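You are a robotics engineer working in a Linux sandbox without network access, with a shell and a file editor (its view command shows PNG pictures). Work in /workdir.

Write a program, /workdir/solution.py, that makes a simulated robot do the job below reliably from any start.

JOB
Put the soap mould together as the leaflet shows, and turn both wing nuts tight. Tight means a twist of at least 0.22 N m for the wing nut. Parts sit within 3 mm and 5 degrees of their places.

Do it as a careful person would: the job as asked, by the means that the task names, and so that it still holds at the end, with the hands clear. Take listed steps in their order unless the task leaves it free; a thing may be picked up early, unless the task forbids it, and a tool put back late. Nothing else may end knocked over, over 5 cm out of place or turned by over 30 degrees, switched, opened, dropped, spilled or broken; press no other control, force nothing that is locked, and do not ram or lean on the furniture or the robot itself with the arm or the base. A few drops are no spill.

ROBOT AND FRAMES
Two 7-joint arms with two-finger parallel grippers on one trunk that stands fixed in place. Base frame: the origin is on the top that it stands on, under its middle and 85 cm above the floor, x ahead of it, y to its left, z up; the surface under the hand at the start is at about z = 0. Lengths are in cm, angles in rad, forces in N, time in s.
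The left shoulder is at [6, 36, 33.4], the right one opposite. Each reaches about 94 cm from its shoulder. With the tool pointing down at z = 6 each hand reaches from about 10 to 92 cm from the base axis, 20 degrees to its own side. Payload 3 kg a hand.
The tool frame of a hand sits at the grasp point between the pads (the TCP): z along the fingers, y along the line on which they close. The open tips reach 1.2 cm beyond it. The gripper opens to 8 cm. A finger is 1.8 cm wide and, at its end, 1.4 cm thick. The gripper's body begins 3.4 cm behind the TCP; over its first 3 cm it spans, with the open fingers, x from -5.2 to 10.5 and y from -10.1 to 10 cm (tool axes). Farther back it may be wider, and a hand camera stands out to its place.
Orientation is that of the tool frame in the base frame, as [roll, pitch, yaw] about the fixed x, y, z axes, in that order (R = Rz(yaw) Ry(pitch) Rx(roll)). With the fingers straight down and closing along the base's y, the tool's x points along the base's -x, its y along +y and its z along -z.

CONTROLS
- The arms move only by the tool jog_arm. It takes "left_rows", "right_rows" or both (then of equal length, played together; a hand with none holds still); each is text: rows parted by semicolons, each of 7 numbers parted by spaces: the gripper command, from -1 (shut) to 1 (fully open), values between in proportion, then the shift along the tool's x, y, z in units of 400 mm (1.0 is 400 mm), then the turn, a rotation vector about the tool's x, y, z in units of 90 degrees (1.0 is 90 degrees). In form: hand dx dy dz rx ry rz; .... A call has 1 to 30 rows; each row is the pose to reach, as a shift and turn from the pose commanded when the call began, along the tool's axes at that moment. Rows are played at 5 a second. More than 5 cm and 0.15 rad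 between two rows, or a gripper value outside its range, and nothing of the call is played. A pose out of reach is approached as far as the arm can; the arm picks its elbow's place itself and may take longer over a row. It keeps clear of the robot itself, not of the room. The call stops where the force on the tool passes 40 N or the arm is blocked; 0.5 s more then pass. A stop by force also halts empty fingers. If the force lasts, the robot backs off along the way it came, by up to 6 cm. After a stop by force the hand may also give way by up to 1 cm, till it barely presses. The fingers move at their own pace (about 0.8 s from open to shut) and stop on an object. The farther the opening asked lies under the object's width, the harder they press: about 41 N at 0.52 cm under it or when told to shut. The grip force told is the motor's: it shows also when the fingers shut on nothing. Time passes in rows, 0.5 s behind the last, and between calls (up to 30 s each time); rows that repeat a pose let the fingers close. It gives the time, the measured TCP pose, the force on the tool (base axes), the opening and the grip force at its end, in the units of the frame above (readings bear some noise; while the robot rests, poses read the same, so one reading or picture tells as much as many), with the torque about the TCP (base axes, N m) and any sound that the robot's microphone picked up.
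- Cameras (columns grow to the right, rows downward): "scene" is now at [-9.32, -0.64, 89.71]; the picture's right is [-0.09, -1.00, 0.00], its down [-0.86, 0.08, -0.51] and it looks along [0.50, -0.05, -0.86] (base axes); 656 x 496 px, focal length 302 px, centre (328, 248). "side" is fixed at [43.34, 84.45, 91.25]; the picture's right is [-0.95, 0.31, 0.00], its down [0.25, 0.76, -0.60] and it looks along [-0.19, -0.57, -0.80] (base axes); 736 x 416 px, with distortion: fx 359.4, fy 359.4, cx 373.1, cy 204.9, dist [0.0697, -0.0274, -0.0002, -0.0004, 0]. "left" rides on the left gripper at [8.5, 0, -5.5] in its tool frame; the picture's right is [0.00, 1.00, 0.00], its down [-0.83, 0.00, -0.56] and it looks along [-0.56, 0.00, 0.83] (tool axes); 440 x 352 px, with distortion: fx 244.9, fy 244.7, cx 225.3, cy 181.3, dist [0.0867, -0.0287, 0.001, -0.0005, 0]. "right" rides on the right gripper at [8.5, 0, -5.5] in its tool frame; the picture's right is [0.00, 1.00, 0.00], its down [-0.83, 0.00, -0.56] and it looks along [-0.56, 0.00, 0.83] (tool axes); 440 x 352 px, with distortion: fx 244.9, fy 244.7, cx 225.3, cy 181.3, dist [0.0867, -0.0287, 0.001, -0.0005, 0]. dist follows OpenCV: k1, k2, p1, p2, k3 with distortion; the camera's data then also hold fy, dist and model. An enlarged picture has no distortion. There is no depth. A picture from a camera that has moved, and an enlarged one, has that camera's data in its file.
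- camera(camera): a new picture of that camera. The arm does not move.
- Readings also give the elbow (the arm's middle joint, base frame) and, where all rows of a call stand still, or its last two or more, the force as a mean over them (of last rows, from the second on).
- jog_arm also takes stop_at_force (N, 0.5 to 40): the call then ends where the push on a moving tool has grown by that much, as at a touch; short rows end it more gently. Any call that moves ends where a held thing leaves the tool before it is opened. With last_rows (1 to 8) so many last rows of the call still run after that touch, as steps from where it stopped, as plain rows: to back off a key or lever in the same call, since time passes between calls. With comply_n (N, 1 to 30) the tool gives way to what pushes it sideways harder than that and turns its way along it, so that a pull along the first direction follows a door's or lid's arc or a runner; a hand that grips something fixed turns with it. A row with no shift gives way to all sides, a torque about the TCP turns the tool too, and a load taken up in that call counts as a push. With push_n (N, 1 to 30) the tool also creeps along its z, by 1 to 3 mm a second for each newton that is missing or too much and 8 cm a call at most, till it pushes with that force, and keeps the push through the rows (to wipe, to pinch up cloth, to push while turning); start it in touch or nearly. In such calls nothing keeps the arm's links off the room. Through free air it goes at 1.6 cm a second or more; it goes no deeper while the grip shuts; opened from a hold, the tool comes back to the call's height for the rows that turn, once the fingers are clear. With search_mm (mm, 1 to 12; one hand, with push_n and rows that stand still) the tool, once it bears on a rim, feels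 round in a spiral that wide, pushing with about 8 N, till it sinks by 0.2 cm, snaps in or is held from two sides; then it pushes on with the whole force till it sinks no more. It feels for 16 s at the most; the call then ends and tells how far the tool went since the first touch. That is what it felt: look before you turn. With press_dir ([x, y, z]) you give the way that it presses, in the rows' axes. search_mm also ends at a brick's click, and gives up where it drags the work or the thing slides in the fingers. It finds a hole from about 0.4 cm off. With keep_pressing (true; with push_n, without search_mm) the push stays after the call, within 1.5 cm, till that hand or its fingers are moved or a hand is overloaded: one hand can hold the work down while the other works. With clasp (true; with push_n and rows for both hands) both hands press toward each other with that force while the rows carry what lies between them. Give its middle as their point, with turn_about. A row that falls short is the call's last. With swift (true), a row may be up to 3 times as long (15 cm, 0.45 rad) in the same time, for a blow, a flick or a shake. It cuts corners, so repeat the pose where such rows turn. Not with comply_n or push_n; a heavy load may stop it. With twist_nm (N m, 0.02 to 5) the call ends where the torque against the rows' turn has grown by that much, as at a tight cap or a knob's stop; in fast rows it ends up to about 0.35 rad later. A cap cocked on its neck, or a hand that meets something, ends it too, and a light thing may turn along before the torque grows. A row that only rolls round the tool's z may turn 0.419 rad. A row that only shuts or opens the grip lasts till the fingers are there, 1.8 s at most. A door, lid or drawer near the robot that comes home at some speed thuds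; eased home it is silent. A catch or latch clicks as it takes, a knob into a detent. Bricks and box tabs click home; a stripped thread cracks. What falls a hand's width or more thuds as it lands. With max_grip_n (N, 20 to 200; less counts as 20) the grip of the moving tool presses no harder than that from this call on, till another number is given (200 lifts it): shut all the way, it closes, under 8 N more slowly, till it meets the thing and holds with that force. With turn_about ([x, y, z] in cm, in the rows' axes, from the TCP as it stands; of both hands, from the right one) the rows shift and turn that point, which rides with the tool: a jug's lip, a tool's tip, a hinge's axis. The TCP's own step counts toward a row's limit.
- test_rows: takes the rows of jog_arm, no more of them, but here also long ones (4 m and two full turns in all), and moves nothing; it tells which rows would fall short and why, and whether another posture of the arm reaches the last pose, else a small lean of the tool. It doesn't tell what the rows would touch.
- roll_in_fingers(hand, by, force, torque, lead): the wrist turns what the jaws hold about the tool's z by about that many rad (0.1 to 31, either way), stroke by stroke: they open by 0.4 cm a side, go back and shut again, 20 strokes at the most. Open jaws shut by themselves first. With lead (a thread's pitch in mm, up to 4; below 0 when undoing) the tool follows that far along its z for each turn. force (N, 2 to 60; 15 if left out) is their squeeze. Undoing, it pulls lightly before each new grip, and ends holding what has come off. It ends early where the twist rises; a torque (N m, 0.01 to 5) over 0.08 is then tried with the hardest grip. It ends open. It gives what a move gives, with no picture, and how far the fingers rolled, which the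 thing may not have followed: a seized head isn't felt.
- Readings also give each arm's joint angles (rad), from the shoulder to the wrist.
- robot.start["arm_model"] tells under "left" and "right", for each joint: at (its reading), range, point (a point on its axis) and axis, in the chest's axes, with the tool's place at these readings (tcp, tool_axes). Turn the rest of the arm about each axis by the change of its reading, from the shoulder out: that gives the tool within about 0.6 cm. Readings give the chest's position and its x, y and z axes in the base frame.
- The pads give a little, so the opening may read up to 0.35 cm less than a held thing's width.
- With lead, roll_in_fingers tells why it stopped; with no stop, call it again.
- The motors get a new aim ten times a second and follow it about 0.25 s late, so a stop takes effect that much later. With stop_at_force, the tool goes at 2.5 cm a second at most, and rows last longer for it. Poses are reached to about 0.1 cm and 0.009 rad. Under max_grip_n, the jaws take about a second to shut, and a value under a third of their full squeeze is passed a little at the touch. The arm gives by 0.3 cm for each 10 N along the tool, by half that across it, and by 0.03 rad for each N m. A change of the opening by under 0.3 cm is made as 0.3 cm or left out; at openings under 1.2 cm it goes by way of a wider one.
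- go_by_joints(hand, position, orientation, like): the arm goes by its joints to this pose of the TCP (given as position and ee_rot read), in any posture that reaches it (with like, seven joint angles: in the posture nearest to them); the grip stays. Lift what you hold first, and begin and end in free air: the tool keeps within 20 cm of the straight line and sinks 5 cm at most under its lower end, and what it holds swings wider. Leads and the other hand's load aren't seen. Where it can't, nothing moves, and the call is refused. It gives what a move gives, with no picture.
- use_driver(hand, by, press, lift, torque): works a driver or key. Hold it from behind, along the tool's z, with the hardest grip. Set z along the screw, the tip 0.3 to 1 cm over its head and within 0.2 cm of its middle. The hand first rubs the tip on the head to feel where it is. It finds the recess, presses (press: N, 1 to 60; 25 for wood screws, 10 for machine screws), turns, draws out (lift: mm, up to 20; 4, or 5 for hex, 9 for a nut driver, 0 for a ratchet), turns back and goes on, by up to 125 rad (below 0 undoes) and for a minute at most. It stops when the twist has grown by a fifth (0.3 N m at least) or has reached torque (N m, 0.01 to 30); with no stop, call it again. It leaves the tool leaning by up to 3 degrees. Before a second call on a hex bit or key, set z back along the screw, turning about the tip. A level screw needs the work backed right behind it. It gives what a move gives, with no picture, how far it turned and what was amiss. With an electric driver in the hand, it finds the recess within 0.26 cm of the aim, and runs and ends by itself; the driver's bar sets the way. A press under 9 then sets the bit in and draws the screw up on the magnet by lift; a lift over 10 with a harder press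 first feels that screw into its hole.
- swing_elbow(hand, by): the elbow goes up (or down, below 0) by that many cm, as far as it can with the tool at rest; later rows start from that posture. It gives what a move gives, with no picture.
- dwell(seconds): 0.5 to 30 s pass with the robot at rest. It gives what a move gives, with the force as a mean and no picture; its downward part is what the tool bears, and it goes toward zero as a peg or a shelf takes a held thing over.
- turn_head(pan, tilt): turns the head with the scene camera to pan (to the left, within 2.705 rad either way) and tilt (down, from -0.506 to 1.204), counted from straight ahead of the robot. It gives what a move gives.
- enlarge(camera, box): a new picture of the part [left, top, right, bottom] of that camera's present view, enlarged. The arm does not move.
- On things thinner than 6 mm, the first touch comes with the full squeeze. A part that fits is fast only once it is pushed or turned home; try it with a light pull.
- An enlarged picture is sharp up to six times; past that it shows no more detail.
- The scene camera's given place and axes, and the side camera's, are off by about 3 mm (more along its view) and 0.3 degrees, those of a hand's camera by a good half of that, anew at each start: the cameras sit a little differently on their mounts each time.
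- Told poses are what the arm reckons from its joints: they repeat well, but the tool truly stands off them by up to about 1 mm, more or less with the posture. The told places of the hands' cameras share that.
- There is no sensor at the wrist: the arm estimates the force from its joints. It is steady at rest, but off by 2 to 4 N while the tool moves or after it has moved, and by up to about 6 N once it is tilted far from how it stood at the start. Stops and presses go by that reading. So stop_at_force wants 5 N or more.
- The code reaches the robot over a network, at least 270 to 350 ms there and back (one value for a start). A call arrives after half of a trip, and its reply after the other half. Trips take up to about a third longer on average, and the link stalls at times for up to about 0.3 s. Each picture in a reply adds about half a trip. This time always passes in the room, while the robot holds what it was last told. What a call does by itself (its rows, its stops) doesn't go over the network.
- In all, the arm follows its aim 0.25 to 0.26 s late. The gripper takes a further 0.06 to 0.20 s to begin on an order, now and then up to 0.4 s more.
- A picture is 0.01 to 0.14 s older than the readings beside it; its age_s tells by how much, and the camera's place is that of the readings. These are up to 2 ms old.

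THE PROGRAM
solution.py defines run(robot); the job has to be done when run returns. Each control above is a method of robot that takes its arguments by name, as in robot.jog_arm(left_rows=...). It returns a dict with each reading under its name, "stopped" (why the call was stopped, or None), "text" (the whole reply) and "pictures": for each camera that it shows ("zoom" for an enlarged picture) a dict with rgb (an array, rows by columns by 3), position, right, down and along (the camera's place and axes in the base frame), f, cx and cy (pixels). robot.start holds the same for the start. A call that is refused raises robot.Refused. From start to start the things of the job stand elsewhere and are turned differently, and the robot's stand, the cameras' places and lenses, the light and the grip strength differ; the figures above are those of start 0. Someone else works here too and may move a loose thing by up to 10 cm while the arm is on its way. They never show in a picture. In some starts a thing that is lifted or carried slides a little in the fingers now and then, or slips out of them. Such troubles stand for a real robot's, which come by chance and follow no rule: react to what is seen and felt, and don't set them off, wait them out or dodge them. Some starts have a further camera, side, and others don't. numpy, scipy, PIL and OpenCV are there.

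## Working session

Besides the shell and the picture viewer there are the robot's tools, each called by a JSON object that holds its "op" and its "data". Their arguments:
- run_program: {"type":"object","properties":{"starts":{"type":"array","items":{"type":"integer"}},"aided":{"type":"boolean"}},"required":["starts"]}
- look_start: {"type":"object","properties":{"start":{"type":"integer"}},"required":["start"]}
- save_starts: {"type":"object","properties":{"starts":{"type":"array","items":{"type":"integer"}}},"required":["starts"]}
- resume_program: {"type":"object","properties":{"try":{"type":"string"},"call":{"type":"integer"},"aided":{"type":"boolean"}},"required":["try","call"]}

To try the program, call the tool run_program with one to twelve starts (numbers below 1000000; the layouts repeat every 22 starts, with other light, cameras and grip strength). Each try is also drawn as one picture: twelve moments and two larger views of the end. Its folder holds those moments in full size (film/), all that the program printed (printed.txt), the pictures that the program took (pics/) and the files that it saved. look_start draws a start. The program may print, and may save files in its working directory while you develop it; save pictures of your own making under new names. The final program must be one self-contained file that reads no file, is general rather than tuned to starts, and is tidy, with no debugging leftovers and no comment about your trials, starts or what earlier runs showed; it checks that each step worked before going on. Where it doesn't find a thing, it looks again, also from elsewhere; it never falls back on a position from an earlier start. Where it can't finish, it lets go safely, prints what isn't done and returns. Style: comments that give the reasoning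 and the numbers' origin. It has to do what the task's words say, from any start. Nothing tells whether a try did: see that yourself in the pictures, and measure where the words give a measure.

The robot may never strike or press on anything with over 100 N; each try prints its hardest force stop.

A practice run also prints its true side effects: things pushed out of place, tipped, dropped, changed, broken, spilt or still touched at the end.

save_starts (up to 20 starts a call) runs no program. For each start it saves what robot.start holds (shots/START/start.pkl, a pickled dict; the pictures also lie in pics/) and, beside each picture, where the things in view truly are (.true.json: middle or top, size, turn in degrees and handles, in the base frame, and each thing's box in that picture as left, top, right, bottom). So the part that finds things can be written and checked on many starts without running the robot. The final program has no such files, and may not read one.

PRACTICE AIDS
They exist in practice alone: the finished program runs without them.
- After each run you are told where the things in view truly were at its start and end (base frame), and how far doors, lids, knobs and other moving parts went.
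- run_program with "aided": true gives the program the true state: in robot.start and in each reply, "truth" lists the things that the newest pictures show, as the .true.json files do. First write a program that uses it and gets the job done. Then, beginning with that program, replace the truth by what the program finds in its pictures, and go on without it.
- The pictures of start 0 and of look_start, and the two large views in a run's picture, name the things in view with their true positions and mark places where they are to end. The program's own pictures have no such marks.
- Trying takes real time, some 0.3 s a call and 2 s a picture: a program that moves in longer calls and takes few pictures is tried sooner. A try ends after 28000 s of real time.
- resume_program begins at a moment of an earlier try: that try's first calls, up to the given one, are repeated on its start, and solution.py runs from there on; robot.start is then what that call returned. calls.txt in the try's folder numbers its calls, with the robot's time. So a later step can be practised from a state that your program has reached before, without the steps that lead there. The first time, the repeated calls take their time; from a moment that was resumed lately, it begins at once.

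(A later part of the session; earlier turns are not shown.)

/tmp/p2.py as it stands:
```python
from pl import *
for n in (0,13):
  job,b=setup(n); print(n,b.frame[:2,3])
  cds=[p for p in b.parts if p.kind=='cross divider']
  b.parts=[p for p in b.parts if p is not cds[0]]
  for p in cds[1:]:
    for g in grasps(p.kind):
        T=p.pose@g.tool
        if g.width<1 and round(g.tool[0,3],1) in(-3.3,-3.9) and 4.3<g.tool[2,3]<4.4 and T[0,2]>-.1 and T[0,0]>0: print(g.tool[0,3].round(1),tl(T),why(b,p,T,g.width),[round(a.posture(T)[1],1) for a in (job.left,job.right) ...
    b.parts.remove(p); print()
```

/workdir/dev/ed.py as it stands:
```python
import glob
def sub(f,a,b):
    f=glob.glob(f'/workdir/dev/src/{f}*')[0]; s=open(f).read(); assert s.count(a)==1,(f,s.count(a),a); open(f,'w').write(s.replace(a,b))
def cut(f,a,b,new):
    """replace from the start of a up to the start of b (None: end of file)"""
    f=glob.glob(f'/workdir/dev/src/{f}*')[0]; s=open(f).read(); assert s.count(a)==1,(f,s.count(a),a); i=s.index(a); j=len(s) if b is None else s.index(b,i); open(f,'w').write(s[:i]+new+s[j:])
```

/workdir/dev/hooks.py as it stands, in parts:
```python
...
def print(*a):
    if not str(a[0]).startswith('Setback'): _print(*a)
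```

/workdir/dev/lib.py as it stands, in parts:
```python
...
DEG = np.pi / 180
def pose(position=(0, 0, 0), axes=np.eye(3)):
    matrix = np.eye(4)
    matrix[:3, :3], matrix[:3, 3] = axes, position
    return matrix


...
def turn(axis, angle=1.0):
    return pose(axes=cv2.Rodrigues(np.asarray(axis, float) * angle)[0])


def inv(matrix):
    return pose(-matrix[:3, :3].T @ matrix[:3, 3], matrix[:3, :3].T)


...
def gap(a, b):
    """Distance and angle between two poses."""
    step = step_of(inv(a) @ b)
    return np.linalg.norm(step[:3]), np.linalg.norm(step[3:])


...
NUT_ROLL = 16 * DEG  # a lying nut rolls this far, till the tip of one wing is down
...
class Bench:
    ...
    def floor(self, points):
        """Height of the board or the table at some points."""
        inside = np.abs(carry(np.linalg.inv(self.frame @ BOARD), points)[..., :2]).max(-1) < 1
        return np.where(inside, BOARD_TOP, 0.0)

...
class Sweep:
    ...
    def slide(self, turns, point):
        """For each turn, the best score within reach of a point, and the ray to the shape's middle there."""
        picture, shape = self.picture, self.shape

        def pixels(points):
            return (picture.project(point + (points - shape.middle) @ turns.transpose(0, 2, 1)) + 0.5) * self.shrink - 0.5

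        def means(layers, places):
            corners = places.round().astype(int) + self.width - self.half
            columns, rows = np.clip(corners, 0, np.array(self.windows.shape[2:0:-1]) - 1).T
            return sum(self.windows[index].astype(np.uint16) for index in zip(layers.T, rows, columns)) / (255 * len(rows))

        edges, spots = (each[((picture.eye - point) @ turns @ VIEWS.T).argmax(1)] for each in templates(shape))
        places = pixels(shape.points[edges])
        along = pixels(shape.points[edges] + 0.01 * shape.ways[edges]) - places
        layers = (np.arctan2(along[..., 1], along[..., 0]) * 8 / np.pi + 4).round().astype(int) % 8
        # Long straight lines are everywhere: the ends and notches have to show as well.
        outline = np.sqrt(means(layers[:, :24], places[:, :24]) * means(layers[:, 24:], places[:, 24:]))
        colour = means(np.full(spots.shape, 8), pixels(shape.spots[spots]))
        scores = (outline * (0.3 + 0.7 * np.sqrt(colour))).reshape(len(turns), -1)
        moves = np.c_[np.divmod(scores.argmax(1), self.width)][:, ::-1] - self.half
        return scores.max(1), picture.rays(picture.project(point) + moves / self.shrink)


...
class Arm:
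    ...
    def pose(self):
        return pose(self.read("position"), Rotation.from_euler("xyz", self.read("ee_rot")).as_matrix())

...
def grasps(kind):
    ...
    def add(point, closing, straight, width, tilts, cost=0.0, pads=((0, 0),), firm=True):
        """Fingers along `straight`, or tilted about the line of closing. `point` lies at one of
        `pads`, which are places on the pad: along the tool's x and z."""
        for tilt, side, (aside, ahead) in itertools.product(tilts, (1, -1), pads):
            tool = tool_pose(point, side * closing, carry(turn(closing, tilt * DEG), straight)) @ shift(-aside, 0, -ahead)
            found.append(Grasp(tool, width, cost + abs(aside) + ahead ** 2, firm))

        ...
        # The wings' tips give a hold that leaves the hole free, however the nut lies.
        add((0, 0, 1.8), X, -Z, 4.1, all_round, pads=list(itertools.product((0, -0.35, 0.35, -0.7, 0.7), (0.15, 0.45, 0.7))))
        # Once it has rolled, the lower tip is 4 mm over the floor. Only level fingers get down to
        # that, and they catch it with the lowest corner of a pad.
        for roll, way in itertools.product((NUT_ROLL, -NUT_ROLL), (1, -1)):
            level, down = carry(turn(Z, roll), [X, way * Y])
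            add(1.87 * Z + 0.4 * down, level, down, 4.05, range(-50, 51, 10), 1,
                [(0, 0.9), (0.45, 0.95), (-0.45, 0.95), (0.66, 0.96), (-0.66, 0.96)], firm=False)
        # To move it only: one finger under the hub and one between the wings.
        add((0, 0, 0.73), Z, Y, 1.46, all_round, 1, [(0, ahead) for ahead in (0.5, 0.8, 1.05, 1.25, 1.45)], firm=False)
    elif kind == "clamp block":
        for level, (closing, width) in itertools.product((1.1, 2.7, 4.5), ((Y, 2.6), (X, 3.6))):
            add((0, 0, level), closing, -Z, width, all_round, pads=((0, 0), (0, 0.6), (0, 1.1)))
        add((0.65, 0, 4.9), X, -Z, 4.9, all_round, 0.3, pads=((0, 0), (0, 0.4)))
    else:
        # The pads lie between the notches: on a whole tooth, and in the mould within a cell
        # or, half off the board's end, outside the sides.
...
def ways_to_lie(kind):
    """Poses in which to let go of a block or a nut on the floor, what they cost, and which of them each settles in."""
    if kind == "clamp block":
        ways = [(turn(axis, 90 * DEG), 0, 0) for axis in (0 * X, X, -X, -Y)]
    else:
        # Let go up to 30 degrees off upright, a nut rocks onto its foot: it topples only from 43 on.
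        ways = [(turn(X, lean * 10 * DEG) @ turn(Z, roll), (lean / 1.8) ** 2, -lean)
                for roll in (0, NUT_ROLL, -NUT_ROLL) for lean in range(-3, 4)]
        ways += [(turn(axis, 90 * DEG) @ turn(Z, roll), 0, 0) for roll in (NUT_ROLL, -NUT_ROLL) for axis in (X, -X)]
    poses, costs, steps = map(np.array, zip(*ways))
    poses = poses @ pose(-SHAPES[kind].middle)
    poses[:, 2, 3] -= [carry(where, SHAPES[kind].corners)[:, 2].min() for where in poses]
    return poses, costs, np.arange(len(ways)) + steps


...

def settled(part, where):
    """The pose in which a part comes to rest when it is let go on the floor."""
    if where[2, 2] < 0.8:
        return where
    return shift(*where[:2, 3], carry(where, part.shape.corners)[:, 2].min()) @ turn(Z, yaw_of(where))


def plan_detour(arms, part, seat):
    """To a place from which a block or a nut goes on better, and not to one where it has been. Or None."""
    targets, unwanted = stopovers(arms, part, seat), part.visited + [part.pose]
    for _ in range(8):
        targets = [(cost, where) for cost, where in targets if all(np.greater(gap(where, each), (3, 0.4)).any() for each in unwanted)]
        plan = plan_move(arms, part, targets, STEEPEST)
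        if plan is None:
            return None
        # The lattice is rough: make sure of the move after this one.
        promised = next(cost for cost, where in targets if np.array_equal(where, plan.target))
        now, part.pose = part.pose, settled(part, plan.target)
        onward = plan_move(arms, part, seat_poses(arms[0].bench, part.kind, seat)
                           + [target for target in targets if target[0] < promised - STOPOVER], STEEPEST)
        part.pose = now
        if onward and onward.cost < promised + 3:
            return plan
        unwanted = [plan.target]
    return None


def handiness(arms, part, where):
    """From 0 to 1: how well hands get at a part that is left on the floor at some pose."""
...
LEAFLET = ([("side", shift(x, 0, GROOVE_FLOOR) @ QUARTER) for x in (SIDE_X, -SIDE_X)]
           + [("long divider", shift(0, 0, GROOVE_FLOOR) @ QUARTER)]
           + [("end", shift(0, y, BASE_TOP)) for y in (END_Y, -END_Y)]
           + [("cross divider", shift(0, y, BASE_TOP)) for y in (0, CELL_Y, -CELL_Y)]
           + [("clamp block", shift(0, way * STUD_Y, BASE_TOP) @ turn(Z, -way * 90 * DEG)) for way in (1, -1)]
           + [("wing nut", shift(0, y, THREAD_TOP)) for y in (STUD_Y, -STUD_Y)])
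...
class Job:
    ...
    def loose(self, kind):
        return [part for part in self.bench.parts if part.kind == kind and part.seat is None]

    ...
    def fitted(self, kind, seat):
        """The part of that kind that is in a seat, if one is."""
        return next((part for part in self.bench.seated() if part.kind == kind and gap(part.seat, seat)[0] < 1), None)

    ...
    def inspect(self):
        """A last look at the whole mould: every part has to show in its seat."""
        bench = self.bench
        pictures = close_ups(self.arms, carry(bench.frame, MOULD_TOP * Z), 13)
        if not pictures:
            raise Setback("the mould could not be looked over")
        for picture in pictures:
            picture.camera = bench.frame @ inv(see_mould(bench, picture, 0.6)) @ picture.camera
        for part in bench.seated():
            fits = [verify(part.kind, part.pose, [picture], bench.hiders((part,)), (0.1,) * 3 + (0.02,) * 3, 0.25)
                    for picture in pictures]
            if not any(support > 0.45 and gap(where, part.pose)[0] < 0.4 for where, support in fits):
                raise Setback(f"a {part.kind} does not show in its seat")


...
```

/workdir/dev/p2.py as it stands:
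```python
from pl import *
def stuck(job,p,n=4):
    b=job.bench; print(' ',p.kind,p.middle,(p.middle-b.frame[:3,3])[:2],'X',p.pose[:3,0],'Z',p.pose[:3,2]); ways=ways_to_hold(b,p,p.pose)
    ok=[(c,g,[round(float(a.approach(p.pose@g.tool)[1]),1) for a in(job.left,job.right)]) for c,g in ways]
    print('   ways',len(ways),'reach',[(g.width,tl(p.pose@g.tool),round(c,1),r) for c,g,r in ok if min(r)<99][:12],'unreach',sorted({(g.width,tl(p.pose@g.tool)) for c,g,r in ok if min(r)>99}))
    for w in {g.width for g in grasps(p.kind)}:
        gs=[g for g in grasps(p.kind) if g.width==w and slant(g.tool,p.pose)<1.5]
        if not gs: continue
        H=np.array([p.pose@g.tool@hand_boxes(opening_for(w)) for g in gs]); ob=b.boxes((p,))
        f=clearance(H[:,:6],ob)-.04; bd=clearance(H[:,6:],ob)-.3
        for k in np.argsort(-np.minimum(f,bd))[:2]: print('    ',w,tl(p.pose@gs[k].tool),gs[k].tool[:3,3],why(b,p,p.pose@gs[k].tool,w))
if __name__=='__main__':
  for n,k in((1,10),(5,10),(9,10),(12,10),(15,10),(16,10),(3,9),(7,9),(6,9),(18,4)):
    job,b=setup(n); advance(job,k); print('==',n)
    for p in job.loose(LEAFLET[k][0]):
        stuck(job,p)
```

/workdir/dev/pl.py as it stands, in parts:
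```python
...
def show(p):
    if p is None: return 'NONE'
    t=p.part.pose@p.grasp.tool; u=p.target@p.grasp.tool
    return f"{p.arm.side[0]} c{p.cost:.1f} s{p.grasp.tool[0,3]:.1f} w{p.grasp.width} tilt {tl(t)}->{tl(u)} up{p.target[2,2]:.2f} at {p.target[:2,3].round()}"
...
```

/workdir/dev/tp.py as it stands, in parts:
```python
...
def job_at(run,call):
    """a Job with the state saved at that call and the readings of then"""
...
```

```bash
cd /workdir && cat > /tmp/edit.py <<'E'
from ed import *
sub('60','''        # To move it only: one finger under the hub''','''        # Upside down it stands on its wings' tips, which only the very ends of the pads get down to.
        add((0, 0, 1.8), X, Z, 4.1, range(-50, 51, 10), 1, [(0, 1.1), (0.45, 1.1), (-0.45, 1.1), (0.75, 1.1), (-0.75, 1.1)], firm=False)
        # To move it only: one finger under the hub''')
sub('60','''        ways += [(turn(axis, 90 * DEG) @ turn(Z, roll), 0, 0) for roll in (NUT_ROLL, -NUT_ROLL) for axis in (X, -X)]
''','''        # Laid down with level wings, it rolls by itself.
        ways += [(turn(axis, 90 * DEG) @ turn(Z, roll), cost, step) for axis in (X, -X)
                 for roll, cost, step in ((NUT_ROLL, 0, 0), (-NUT_ROLL, 0, 0), (0, 3, -1))]
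''')
sub('80','''            if not any(support > 0.45 and gap(where, part.pose)[0] < 0.4 for where, support in fits):
''','''            least = 0.45 if part.is_board else 0.35  # the small parts show fewer of their edges from afar
            if not any(support > least and gap(where, part.pose)[0] < 0.4 for where, support in fits):
''')
E
PYTHONPATH=dev python /tmp/edit.py; cat > /tmp/s1.py <<'E'
from tp import *
from pl import show
from p2 import stuck
import time
for run,call in (('034_start61',401),('034_start61',413),('034_start61',426),('034_start61',451),('034_start61',567),('034_start60',430),('034_start60',452)):
    job=job_at(run,call); p=job.loose('wing nut')[0]; t0=time.time(); seat=next(s for k,s in LEAFLET if not job.fitted(k,s))
    q=plan_detour(job.arms,p,seat); print(run,call,p.middle,p.pose[2,:3],show(q),time.time()-t0)
    if not q: stuck(job,p)
E
timeout 500 dev/py /tmp/s1.py
```

```text
034_start61 401 [ 19.14 -21.47   1.  ] [ 0.01  0.49 -0.87] NONE 20.825116872787476
  wing nut [ 19.14 -21.47   1.  ] [-17.56 -19.7 ] X [-0.06 -1.    0.01] Z [-0.49  0.02 -0.87]
   ways 12 reach [(4.1, 19, np.float64(4.3), [0.1, inf]), (4.1, 19, np.float64(4.4), [0.1, inf]), (4.1, -19, np.float64(4.4), [0.1, inf]), (4.1, 29, np.float64(4.5), [0.0, inf]), (4.1, 9, np.float64(4.7), [0.5, inf]), (4.1, -9, np.float64(4.7), [0.5, inf]), (4.1, -19, np.float64(4.7), [0.1, inf]), (4.1, 1, np.float64(4.8), [0.5, inf]), (4.1, -1, np.float64(4.8), [0.7, inf]), (4.1, 9, np.float64(5.0), [0.6, inf]), (4.1, -9, np.float64(5.0), [0.5, inf]), (4.1, 39, np.float64(5.8), [0.0, inf])] unreach []
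     4.1 -1 [0.   0.94 1.07] f0:0.16@[-7, 2, -4] b6:0.43@[-31, -34, 5]
     4.1 1 [0.   0.94 1.07] f3:0.16@[-7, 2, -4] b6:0.43@[-31, -34, 5]
     4.05 12 [-0.15  0.53  1.43] f3:-0.99@[-7, 2, -4] b6:-0.12@[-31, -34, 5]
     4.05 -12 [-0.15  0.53  1.43] f0:-0.99@[-7, 2, -4] b6:-0.12@[-31, -34, 5]
034_start61 413 [ 17.05 -20.02   1.06] [ 0.02  0.01 -1.  ] NONE 20.99492573738098
  wing nut [ 17.05 -20.02   1.06] [-19.64 -18.25] X [-0.06 -1.    0.02] Z [-0.01 -0.02 -1.  ]
   ways 15 reach [(4.1, 0, np.float64(4.2), [0.5, inf]), (4.1, 0, np.float64(4.4), [0.5, inf]), (4.1, 0, np.float64(4.4), [0.9, inf]), (4.1, 0, np.float64(4.5), [0.5, inf]), (4.1, 0, np.float64(4.5), [0.8, inf]), (4.1, 20, np.float64(4.8), [0.2, inf]), (4.1, -20, np.float64(4.8), [0.2, inf]), (4.1, -10, np.float64(4.8), [0.4, inf]), (4.1, 10, np.float64(4.8), [0.9, inf]), (4.1, 30, np.float64(4.8), [0.0, inf]), (4.1, 0, np.float64(5.0), [0.8, inf]), (4.1, -10, np.float64(5.1), [0.4, inf])] unreach [(4.1, 0)]
     4.1 0 [0.  0.  0.7] f3:0.12@[-7, 2, -4] b6:0.63@[-31, -34, 5]
     4.1 0 [0.  0.  0.7] f0:0.12@[-7, 2, -4] b6:0.63@[-31, -34, 5]
     4.05 40 [-0.08  0.28  0.71] f0:-0.19@[-7, 2, -4] b7:0.01@[-3, -1, 0]
     4.05 41 [0.08 0.28 0.71] f0:-0.17@[-7, 2, -4] b7:-0.05@[-3, -1, 0]
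034_start61 426 [ 17.12 -17.07   1.05] [-0.01  0.02 -1.  ] NONE 21.38913655281067
  wing nut [ 17.12 -17.07   1.05] [-19.57 -15.31] X [ 0.05  1.   -0.01] Z [ 0.02 -0.01 -1.  ]
   ways 24 reach [(4.1, 1, np.float64(3.3), [0.5, inf]), (4.1, 1, np.float64(3.7), [0.5, inf]), (4.1, 1, np.float64(3.8), [0.5, inf]), (4.1, 1, np.float64(4.0), [0.5, inf]), (4.1, 9, np.float64(4.0), [1.2, inf]), (4.1, -9, np.float64(4.0), [0.5, inf]), (4.1, 1, np.float64(4.1), [0.6, inf]), (4.1, -9, np.float64(4.2), [0.5, inf]), (4.1, 9, np.float64(4.2), [1.2, inf]), (4.1, 19, np.float64(4.4), [0.5, inf]), (4.1, 29, np.float64(4.6), [0.1, inf]), (4.1, -19, np.float64(5.4), [0.4, inf])] unreach [(4.1, -21), (4.1, -11), (4.1, -1), (4.1, 11), (4.1, 21)]
     4.1 -1 [0.   0.75 0.7 ] f0:0.15@[-7, 2, -4] b6:3.24@[-31, -34, 5]
     4.1 1 [0.   0.75 0.7 ] f3:0.15@[-7, 2, -4] b8:3.08@[0, 0, 1]
     4.05 41 [-0.08  0.28  0.71] f3:-0.13@[-7, 2, -4] b11:0.60@[-43, 2, 50]
     4.05 39 [ 0.08 -0.28  0.71] f0:-0.14@[-7, 2, -4] b7:0.16@[-3, -1, 0]Traceback (most recent call last):
  File "/tmp/s1.py", line 6, in <module>
    job=job_at(run,call); p=job.loose('wing nut')[0]; t0=time.time(); seat=next(s for k,s in LEAFLET if not job.fitted(k,s))
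  File "/workdir/dev/tp.py", line 23, in job_at
    d=tape(run); job=Job(Replay(d)); s=pickle.loads(d['states'][call]); n=d['resume'][0] if d['resume'] else 0
                                                    ~~~~~~~~~~~^^^^^^
KeyError: 451
```

```bash
cd /workdir && cat > /tmp/edit.py <<'E'
from ed import *
sub('60','''        # Laid down with level wings, it rolls by itself.
        ways += [(turn(axis, 90 * DEG) @ turn(Z, roll), cost, step) for axis in (X, -X)
                 for roll, cost, step in ((NUT_ROLL, 0, 0), (-NUT_ROLL, 0, 0), (0, 3, -1))]
''','''        # Let go aslant on its wings' tips, it tips onto its side.
        ways += [(turn(axis, lean * DEG) @ turn(Z, roll), cost, step) for axis in (X, -X) for lean, roll, cost, step in
                 ((90, NUT_ROLL, 0, 0), (90, -NUT_ROLL, 0, 0), (120, 0, 3, -1), (140, 0, 4, -2))]
''')
cut('60','def settled(','def plan_detour(','''def settled(part, where):
    """The pose in which a part comes to rest when it is let go on the floor."""
    lies, _, settles = ways_to_lie(part.kind)
    lie = (lies[:, 2, :3] @ where[2, :3]).argmax()
    return where @ inv(lies[lie]) @ lies[settles[lie]]


''')
sub('35','''        picture, shape = self.picture, self.shape

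        def pixels(points):''','''        picture, shape = self.picture, self.shape
        if len(turns) > 500:  # in lots, to spare memory
            return tuple(map(np.concatenate, zip(self.slide(turns[:500], point), self.slide(turns[500:], point))))

        def pixels(points):''')
E
PYTHONPATH=dev python /tmp/edit.py; cat > /tmp/s1.py <<'E'
from tp import *
from pl import show
from p2 import stuck
import time
L=(('034_start61',401),('034_start61',413),('034_start61',426),('034_start61',567)) if sys.argv[1]=='a' else (('034_start60',430),('034_start60',452))
for run,call in L:
    job=job_at(run,call); p=job.loose('wing nut')[0]; t0=time.time(); seat=next(s for k,s in LEAFLET if not job.fitted(k,s))
    q=plan_detour(job.arms,p,seat); print(run,call,p.middle,p.pose[2,:3],show(q),time.time()-t0,handiness(job.arms,p,p.pose))
    if not q: stuck(job,p)
E
timeout 500 dev/par /tmp/s1.py a b | cut -c1-420
```

```text
034_start61 401 [ 19.14 -21.47   1.  ] [ 0.01  0.49 -0.87] l c22.3 s0.0 w4.1 tilt -1->10 up-0.77 at [ 23. -23.] 22.240050554275513 1.0
034_start61 413 [ 17.05 -20.02   1.06] [ 0.02  0.01 -1.  ] l c24.9 s0.0 w4.1 tilt 0->40 up-0.77 at [ 26. -22.] 24.0012788772583 1.0
034_start61 426 [ 17.12 -17.07   1.05] [-0.01  0.02 -1.  ] l c22.7 s0.0 w4.1 tilt 39->0 up-0.77 at [ 24. -16.] 24.829567193984985 1.0
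Traceback (most recent call last):
  File "/tmp/s1.py", line 7, in <module>
    job=job_at(run,call); p=job.loose('wing nut')[0]; t0=time.time(); seat=next(s for k,s in LEAFLET if not job.fitted(k,s))
  File "/workdir/dev/tp.py", line 23, in job_at
    d=tape(run); job=Job(Replay(d)); s=pickle.loads(d['states'][call]); n=d['resume'][0] if d['resume'] else 0
                                                    ~~~~~~~~~~~^^^^^^
KeyError: 567
034_start60 430 [ 11.23 -12.38   0.8 ] [0.26 0.97 0.  ] NONE 16.888404846191406 0.5
  wing nut [ 11.23 -12.38   0.8 ] [-20.51 -15.65] X [0.07 0.96 0.26] Z [ 1.   -0.07  0.  ]
   ways 40 reach [] unreach [(1.46, -15), (1.46, -5), (1.46, 5), (1.46, 15), (4.05, -20), (4.05, -10), (4.05, 0), (4.05, 10), (4.05, 20)]
     1.46 -5 [0.5  1.36 0.73] f3:0.97@[-2, -3, -4] b11:2.42@[-38, -3, 50]
     1.46 5 [0.5  1.36 0.73] f0:0.97@[-2, -3, -4] b11:2.42@[-38, -3, 50]
     4.1 0 [0.  0.7 2.5] f0:-0.69@[-2, -3, -4] b6:1.10@[-3, -1, 0]
     4.1 0 [0.  0.7 2.5] f3:-0.69@[-2, -3, -4] b6:1.10@[-3, -1, 0]
     4.05 0 [0.15 0.54 2.53] f3:0.11@[-2, -3, -4] b8:2.87@[0, 0, 1]
     4.05 0 [0.15 0.54 2.53] f0:0.11@[-2, -3, -4] b6:3.64@[-3, -1, 0]
034_start60 452 [ 11.21 -15.17   0.81] [ 0.26  0.96 -0.05] NONE 14.384094715118408 1.0
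  wing nut [ 11.21 -15.17   0.81] [-20.53 -18.45] X [0.08 0.96 0.26] Z [ 1.   -0.07 -0.05]
   ways 14 reach [] unreach [(1.46, -5), (1.46, 5), (4.05, -3), (4.05, 3)]
     1.46 -5 [0.5  1.36 0.73] f0:0.86@[-2, -3, -4] b6:3.57@[0, 0, 1]
     1.46 5 [0.25 1.43 0.73] f0:0.86@[-2, -3, -4] b6:3.92@[-3, -1, 0]
     4.1 33 [0.   0.96 1.54] f3:-0.74@[-2, -3, -4] b6:0.10@[-3, -1, 0]
     4.1 -13 [0.   0.81 1.23] f0:-0.74@[-2, -3, -4] b6:-0.49@[-26, -39, 5]
     4.05 3 [0.15 0.54 1.21] f0:0.05@[-2, -3, -4] b6:1.33@[-26, -39, 5]
     4.05 -3 [0.15 0.54 1.21] f3:0.05@[-2, -3, -4] b6:1.33@[-26, -39, 5]
```

```bash
cd /workdir && cat dev/src/00_head.py dev/src/10_geometry.py dev/src/20_shapes.py dev/src/25_bench.py
```

```text
"""Puts the soap mould together and tightens its two wing nuts."""

import collections
import contextlib
import functools
import itertools
import random

import cv2
import numpy as np
from scipy.spatial.transform import Rotation


# ----------------------------------------------------------------------------
# Poses: 4 x 4 matrices, lengths in cm
# ----------------------------------------------------------------------------

X, Y, Z = np.eye(3)
DEG = np.pi / 180


def pose(position=(0, 0, 0), axes=np.eye(3)):
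    matrix = np.eye(4)
    matrix[:3, :3], matrix[:3, 3] = axes, position
    return matrix


def shift(x=0.0, y=0.0, z=0.0):
    return pose((x, y, z))


def turn(axis, angle=1.0):
    return pose(axes=cv2.Rodrigues(np.asarray(axis, float) * angle)[0])


def inv(matrix):
    return pose(-matrix[:3, :3].T @ matrix[:3, 3], matrix[:3, :3].T)


def carry(matrix, points):
    """The points as they lie once `matrix` has moved them."""
    return np.asarray(points, float) @ matrix[:3, :3].T + matrix[:3, 3]


def unit(vectors):
    return vectors / np.maximum(np.linalg.norm(vectors, axis=-1, keepdims=True), 1e-9)


def cross(a, b):
    """The same as np.cross, but several times as fast on small arrays."""
    return a[..., [1, 2, 0]] * b[..., [2, 0, 1]] - a[..., [2, 0, 1]] * b[..., [1, 2, 0]]


def step_of(matrix):
    """A pose as six numbers: its shift and its rotation vector."""
    return np.r_[matrix[:3, 3], Rotation.from_matrix(matrix[:3, :3]).as_rotvec()]


def from_step(step):
    return pose(step[:3], cv2.Rodrigues(np.asarray(step[3:], float))[0])


def gap(a, b):
    """Distance and angle between two poses."""
    step = step_of(inv(a) @ b)
    return np.linalg.norm(step[:3]), np.linalg.norm(step[3:])


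def between(a, b, share):
    return a @ from_step(step_of(inv(a) @ b) * share)


def lifted(matrix, height):
    return shift(z=height) @ matrix


def tool_pose(position, closing, pointing):
    """The tool with its fingers along `pointing`, closing along `closing`."""
    y, z = unit(np.asarray(closing, float)), unit(np.asarray(pointing, float))
    return pose(position, np.c_[np.cross(y, z), y, z])


def from_above(position, yaw, tilt=0.0):
    """The tool pointing down. At no yaw its camera is on the robot's side; tilt raises the camera."""
    return pose(position) @ turn(Z, yaw) @ turn(Y, np.pi + tilt)


def yaw_of(matrix):
    return np.arctan2(matrix[1, 0], matrix[0, 0])
# ----------------------------------------------------------------------------
# Shapes
# ----------------------------------------------------------------------------

def box(xs, ys, zs):
    """A box, as the matrix that maps the cube from -1 to 1 onto it."""
    low, high = np.array([sorted(xs), sorted(ys), sorted(zs)], float).T
    return pose((low + high) / 2, np.diag((high - low) / 2))


def post(x, y, radius, height):
    """Four boxes that make an eight-sided post round a cylinder."""
    arm = box((-radius, radius), (-0.42 * radius, 0.42 * radius), (0, height))
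    return [shift(x, y) @ turn(Z, k * np.pi / 4) @ arm for k in range(4)]


def clearance(moving, fixed, far=4.0):
    """For each set of boxes in `moving`, its least gap to the boxes `fixed`, at most `far`.

    Two boxes are apart by at least the widest gap along a face's normal or across
    two of their edges (the separating axis theorem).
    """
    boxes = moving.reshape(-1, 4, 4)
    gaps = np.full(len(boxes), float(far))
    for first in range(0, len(boxes), 1000):  # in lots, to spare memory
        lot = boxes[first:first + 1000]
        spans = [np.abs(each[:, :3, :3]).sum(2) for each in (lot, fixed)]
        rough = np.abs(lot[:, None, :3, 3] - fixed[:, :3, 3]) - spans[0][:, None] - spans[1]
        mine, theirs = np.nonzero((rough < far).all(2))
        a, b = (each[:, :3, :3].transpose(0, 2, 1) for each in (lot[mine], fixed[theirs]))
        across = cross(unit(a)[:, :, None], unit(b)[:, None]).reshape(-1, 9, 3) + 1e-6 * Z
        ways = unit(np.concatenate([a, b, across], 1))
        offset = (lot[mine, :3, 3] - fixed[theirs, :3, 3])[..., None]
        extent = np.abs(ways @ np.concatenate([a, b], 1).transpose(0, 2, 1)).sum(2)
        np.minimum.at(gaps, first + mine, (np.abs(ways @ offset)[..., 0] - extent).max(1))
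    return gaps.reshape(moving.shape[:-2]).min(-1)


def prism(outline, axis, low, high):
    """A convex outline drawn out along an axis, as the corners of its two ends."""
    return np.array([np.insert(np.array(outline, float), axis, end, axis=1) for end in (low, high)])


def slab(xs, ys, zs):
    return prism([(xs[0], ys[0]), (xs[1], ys[0]), (xs[1], ys[1]), (xs[0], ys[1])], 2, *zs)


def rod(radius, low, high, y=0.0):
    angles = np.arange(24) * np.pi / 12
    return prism(np.c_[radius * np.cos(angles), y + radius * np.sin(angles)], 2, low, high)


def spread(length, spacing):
    """Shares of a length, about `spacing` apart and clear of its ends."""
    count = max(1, round(length / spacing))
    return (np.arange(count) + 0.5) / count


class Shape:
    """A thing made of convex prisms, with points sown along its edges and over its faces."""

    def __init__(self, prisms, spacing, holes=(), boxes=None):
        self.prisms = prisms
        self.corners = np.concatenate([each.reshape(-1, 3) for each in prisms])
        self.low, self.high = self.corners.min(0), self.corners.max(0)
        self.middle = (self.low + self.high) / 2
        self.size = np.linalg.norm(self.high - self.low)
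        self.boxes = np.array([box(*zip(self.low, self.high))] if boxes is None else boxes)
        planes = [self._planes(each) for each in prisms]
        self.planes = np.concatenate(planes)
        self.firsts = np.cumsum([0] + [len(each) for each in planes[:-1]])

        edges = np.concatenate([self._edges(each, spacing) for each in prisms])
        points, ways, faces, smooth = edges[:, :3], edges[:, 3:6], edges[:, 6:9], edges[:, 12] > 0
        # Where prisms join flush there is no edge: the material fills half the way round, or all.
        angles = (np.arange(24)[:, None, None] + 0.5) * np.pi / 12
        ring = points + 0.02 * (np.cos(angles) * faces + np.sin(angles) * np.cross(ways, faces))
        filled = sum(self.holds(each).astype(int) for each in ring)
        keep = np.where(smooth, filled < 14, (np.abs(filled - 12) > 1) & (filled < 23))
        edges[filled > 13, 6:12] = 0  # a hollow edge is never an outline
        rims = [self._edges(each, spacing) for each in holes]
        rims = [np.c_[rim[:, :6], np.zeros((len(rim), 7))][rim[:, 12] == 0] for rim in rims]
        edges = np.concatenate([edges[keep]] + rims)
        self.points, self.ways, self.smooth = edges[:, :3], edges[:, 3:6], edges[:, 12] > 0
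        self.faces = edges[:, 6:12].reshape(-1, 2, 3)

        spots = np.concatenate([self._spots(each, plane, 2 * spacing) for each, plane in zip(prisms, planes)])
        self.spots = spots[~self.holds(spots)]

    @staticmethod
    def _planes(corners):
        """Outward normals and offsets: first of the sides, then of the two ends."""
        axis = unit(corners[1, 0] - corners[0, 0])
        normals = np.r_[unit(np.cross(np.roll(corners[0], -1, 0) - corners[0], axis)), [-axis, axis]]
        anchors = np.r_[corners[0], corners[:, 0]]
        normals *= np.sign(((anchors - corners.mean((0, 1))) * normals).sum(1))[:, None]
        return np.c_[normals, -(normals * anchors).sum(1)]

    @classmethod
    def _edges(cls, corners, spacing):
        """Rows of: point, way, the normals of the two faces, whether it only stands for a curve."""
        normals, count = cls._planes(corners)[:, :3], corners.shape[1]
        lines = [(corners[0, k], corners[1, k], k, (k - 1) % count, count > 12) for k in range(count)]
        lines += [(corners[end, k], corners[end, (k + 1) % count], k, count + end, False)
                  for k in range(count) for end in (0, 1)]
        return np.array([np.r_[a + share * (b - a), unit(b - a), normals[one], normals[other], smooth]
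                         for a, b, one, other, smooth in lines if count > 12 or np.linalg.norm(b - a) > 0.3
                         for share in spread(np.linalg.norm(b - a), spacing)])

    @staticmethod
    def _spots(corners, planes, spacing):
        """Points just off the faces."""
        count = corners.shape[1]
        spots = [end.mean(0) + share * (corner - end.mean(0)) + 0.01 * plane[:3]
                 for end, plane in zip(corners, planes[count:])
                 for corner in end[::1 + count // 8] for share in (0.3, 0.65)]
        for k in range(0, count, 1 + count // 12):
            along, up = corners[0, (k + 1) % count] - corners[0, k], corners[1, k] - corners[0, k]
            spots += [corners[0, k] + a * along + b * up + 0.01 * planes[k, :3]
                      for a in spread(np.linalg.norm(along), spacing) for b in spread(np.linalg.norm(up), spacing)]
        return np.array(spots)

    def holds(self, points):
        depth = points @ self.planes[:, :3].T + self.planes[:, 3]
        return (np.maximum.reduceat(depth, self.firsts, axis=-1) < 0).any(-1)

    def hides(self, points, eye):
        """Which points the shape hides from an eye, all in its own frame."""
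        points = points + 0.03 * unit(eye - points)
        start = points @ self.planes[:, :3].T + self.planes[:, 3]
        rate = (eye - points) @ self.planes[:, :3].T + 1e-12
        share = -start / rate
        enter = np.maximum.reduceat(np.where(rate < 0, share, 0), self.firsts, axis=-1)
        leave = np.minimum.reduceat(np.where(rate > 0, share, 1), self.firsts, axis=-1)
        return (np.maximum(enter, 0) < np.minimum(leave, 1)).any(-1)


def board(length, thickness, height, notches, upward):
    """A board standing on z = 0 along x; `notches` gives the middle and width of each."""
    depth, bevel = 2.25, 0.2
    stops = [-length / 2] + [x + side * width / 2 for x, width in notches for side in (-1, 1)] + [length / 2]
    outlines = [[(-length / 2, 0), (length / 2, 0), (length / 2, height - depth), (-length / 2, height - depth)]]
    for left, right in zip(stops[::2], stops[1::2]):
        outlines.append([(left, height - depth), (right, height - depth)]
                        + ([(right, height - bevel), (right - bevel, height)] if right < stops[-1] else [(right, height)])
                        + ([(left + bevel, height), (left, height - bevel)] if left > stops[0] else [(left, height)]))
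    return Shape([prism([(x, z if upward else height - z) for x, z in outline], 1, -thickness / 2, thickness / 2)
                  for outline in outlines], 0.5)


# The kit, as measured in enlarged pictures. Every part stands on z = 0 as it does in the mould.
THIN, THICK = 0.52, 1.32  # widths of the notches and grooves: 0.12 over the boards
BOARD_TOP, GROOVE_FLOOR, BASE_TOP, MOULD_TOP = 0.9, 2.1, 2.7, 7.1
SIDE_X, END_Y, CELL_Y, STUD_Y = 5.8, 8.9, 4.25, 11.45
STUD_TOP, THREAD_TOP, BLOCK_TOP = 9.6, 8.7, 8.1

CELL_NOTCHES = [(-CELL_Y, THIN), (0, THIN), (CELL_Y, THIN)]
NUT_ROLL = 16 * DEG  # a lying nut rolls this far, till the tip of one wing is down
WING = np.array([(0.74, 0.25), (1.87, 0.7), (2.07, 1.9), (1.42, 2.07), (0.7, 1.23)])
SHAPES = {
    "side": board(21, 1.2, 5, [(-END_Y, THICK), *CELL_NOTCHES, (END_Y, THICK)], True),
    "long divider": board(16.3, 0.4, 5, CELL_NOTCHES, True),
    "end": board(15, 1.2, 4.4, [(-SIDE_X, THICK), (SIDE_X, THICK)], False),
    "cross divider": board(15, 0.4, 4.4, [(-SIDE_X, THICK), (0, THIN), (SIDE_X, THICK)], False),
    "clamp block": Shape([slab((-1.8, 1.8), (-1.3, 1.3), (0, 5.4)), slab((1.8, 3.1), (-1.3, 1.3), (4.4, 5.4))],
                         0.3, holes=[rod(0.39, 0, 5.4)],
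                         boxes=[box((-1.8, 1.8), (-1.3, 1.3), (0, 5.4)), box((1.8, 3.1), (-1.3, 1.3), (4.4, 5.4))]),
    "wing nut": Shape([rod(0.8, 0, 1.2), prism(WING, 1, -0.16, 0.16), prism(WING * (-1, 1), 1, -0.16, 0.16)],
                      0.17, holes=[rod(0.35, 0, 1.2)],
                      boxes=[box((-0.8, 0.8), (-0.8, 0.8), (0, 1.2)), box((-1.9, 1.9), (-0.16, 0.16), (0.4, 1.5))]
                      + [box((way * 1.15, way * 2.07), (-0.16, 0.16), (0.7, 2.07)) for way in (1, -1)]),
}


def base_shape():
    """The base with its grooves and studs. Its frame, on the table under the base's middle with
    y through the studs and x away from the robot, is the frame of the mould."""
    strips = [(-8, -SIDE_X - THICK / 2, 0), (-SIDE_X - THICK / 2, -SIDE_X + THICK / 2, 10.56),
              (-SIDE_X + THICK / 2, -THIN / 2, 0)]
    strips += [(-THIN / 2, THIN / 2, 8.21)] + [(-high, -low, groove) for low, high, groove in strips]
    prisms = [slab((-8, 8), (-13.4, 13.4), (BOARD_TOP, GROOVE_FLOOR))]
    for low, high, groove in strips:
        prisms += [slab((low, high), ys, (GROOVE_FLOOR, BASE_TOP))
                   for ys in ([(-13.4, -groove), (groove, 13.4)] if groove else [(-13.4, 13.4)])]
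    prisms += [rod(0.3, BASE_TOP, STUD_TOP, y) for y in (-STUD_Y, STUD_Y)]
    studs = [box((-0.3, 0.3), (y - 0.3, y + 0.3), (BASE_TOP, STUD_TOP)) for y in (-STUD_Y, STUD_Y)]
    return Shape(prisms, 0.6, boxes=[box((-8, 8), (-13.4, 13.4), (0, BASE_TOP))] + studs)


BASE = base_shape()


# ----------------------------------------------------------------------------
# What takes up room
# ----------------------------------------------------------------------------

# In the frame of the mould: the board that the base is cleated to, and the bars of its two racks.
BOARD = box((-16.7, 9.8), (-30.2, 27.8), (0, BOARD_TOP))
FIXTURE = np.array(
    [BOARD, box((-9.1, 9.1), (-9.2, 9.2), (0, 2.3)), box((-4.8, 4.8), (-14.5, 14.5), (0, 2.3))]
    + [box((x - 0.7, x + 0.7), (16.2, 27.2), (0, 2.4)) for x in (-9.95, 3.05)]
    + [box((x - 0.7, x + 0.7), (-29.8, -15.2), (0, 2.4)) for x in (-4.6, 1.7)])
# The slots of the racks, where the boards are kept standing.
SLOTS = [(kind, shift(x, y, 1.2)) for x, slots in (
    (-3.42, [("side", 17.73), ("long divider", 21.66), ("side", 25.58)]),
    (-1.44, [("end", -16.89), ("end", -20.19), ("cross divider", -23.11), ("cross divider", -25.81),
             ("cross divider", -28.52)])) for kind, y in slots]
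# What stands round the board, each with about 0.5 cm to spare.
SURROUNDINGS = np.array([
    box((-4.8, 7.5), (-47, -35.6), (0, 17.1)), box((-3.1, 5.7), (-47, -36.6), (0, 21.7)),   # flaker, its crank and its drawer
    box((-12.5, -4), (-45, -39.4), (0, 16)), box((-7, -4), (-45, -37.5), (0, 5.5)),
    box((0.5, 40), (28, 75), (0, 7)), box((4, 40), (28, 75), (0, 14)),  # leaflet, leaning back
    box((7.5, 40), (28, 75), (0, 20)), box((10.5, 40), (28, 75), (0, 32)),
    box((10.9, 22), (13, 22), (0, 24.5)), box((18.5, 40), (-8, 28), (0, 26.5)),  # spray bottles
    box((11.8, 16.5), (-22, -10), (0, 5.6)),  # batteries
    box((19, 40), (-47, 28), (0, 8)), box((-25, 1), (38, 75), (0, 8)),  # trays and other small things
    box((30, 40), (-90, 90), (0, 70))])  # wall
# In the robot's frame: the table, and the mast of the head.
STAND = np.array([box((-20, 80), (-100, 100), (-9, 0)),
                  box((-6, 5.8), (-5.8, 5.8), (0, 5)), box((-16, 4), (-4.5, 4.5), (0, 100))])
OPEN_AIR = np.array([30.0, 0, 30])  # between the arms and over the board: room to turn the hand

# The hand in the tool's frame: body, cable box, camera and its stalk, wrist.
CAMERA = pose((8.5, 0, -5.5), unit(np.array([(0, 1, 0), (-0.83, 0, -0.56), (-0.56, 0, 0.83)])).T)
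HAND = [box((-2.3, 2.3), (-10.3, 10.3), (-11, -3.3)), box((-5.5, -2), (-2.1, 2.1), (-8.3, -4)),
        CAMERA @ box((-2.2, 2.2), (-1.75, 1.75), (-2.5, 0.4)), box((2, 8), (-1.5, 1.5), (-10.5, -6.5)),
        box((-3, 3), (-9.5, 9.5), (-17, -11)), box((-5, 5), (-5, 5), (-29, -11))]
# A finger, from its pad outward. Behind the pad its back slopes out by 0.75 cm for each cm.
FINGER = np.array([box((-0.9, 0.9), (0, 1.4), (-2, 1.2)), box((-1.1, 1.1), (0, 2.7), (-3.3, -2)),
                   pose((0, 1.3, -1.2), [(1, 0, 0), (0, 0.7, -0.6), (0, 0, 0.8)])])


def hand_boxes(opening):
    """The six boxes of the fingers, then those of the rest of the hand."""
    finger = shift(y=opening / 2) @ FINGER
    return np.concatenate([finger, turn(Z, np.pi) @ finger, HAND])


@functools.cache
def assembly(seats):
    """The base with boards in their seats as one shape. Each seat is a kind and six numbers."""
    return Shape(BASE.prisms + [carry(from_step(np.array(seat)), each) for kind, *seat in seats
                                for each in SHAPES[kind].prisms], 0.6)


class Part:
    """One part of the kit and where it was last known to be."""

    def __init__(self, kind, where):
        self.kind, self.shape, self.pose = kind, SHAPES[kind], where
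        self.is_board = self.shape.size > 10
        self.visited = []  # the poses it has been taken from
        self.seat = None  # its place in the mould, once it is there
        self.tight = False

    @property
    def boxes(self):
        return self.pose @ self.shape.boxes

    @property
    def middle(self):
        return carry(self.pose, self.shape.middle)


class Bench:
    """The mould's frame and the parts found so far."""

    def __init__(self):
        self.frame = None
        self.parts = []
        self.stand = STAND

    def boxes(self, without=()):
        if self.frame is None:
            # Until the base is found, keep above everything that could stand on the table.
            return np.concatenate([self.stand, [box((10, 80), (-75, 75), (0, 27))]])
        return np.concatenate([self.stand, self.frame @ np.concatenate([FIXTURE, SURROUNDINGS, BASE.boxes])]
                              + [part.boxes for part in self.parts if part not in without])

    def hiders(self, without=()):
        return [(BASE, self.frame)] + [(part.shape, part.pose) for part in self.parts if part not in without]

    def seated(self):
        return [part for part in self.parts if part.seat is not None]

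    def floor(self, points):
        """Height of the board or the table at some points."""
        inside = np.abs(carry(np.linalg.inv(self.frame @ BOARD), points)[..., :2]).max(-1) < 1
        return np.where(inside, BOARD_TOP, 0.0)

    def laid(self, shape, where):
        """A pose, raised or lowered till a thing of that shape touches the floor."""
        corners = carry(where, shape.corners)
        return lifted(where, (self.floor(corners) - corners[:, 2]).max())
```

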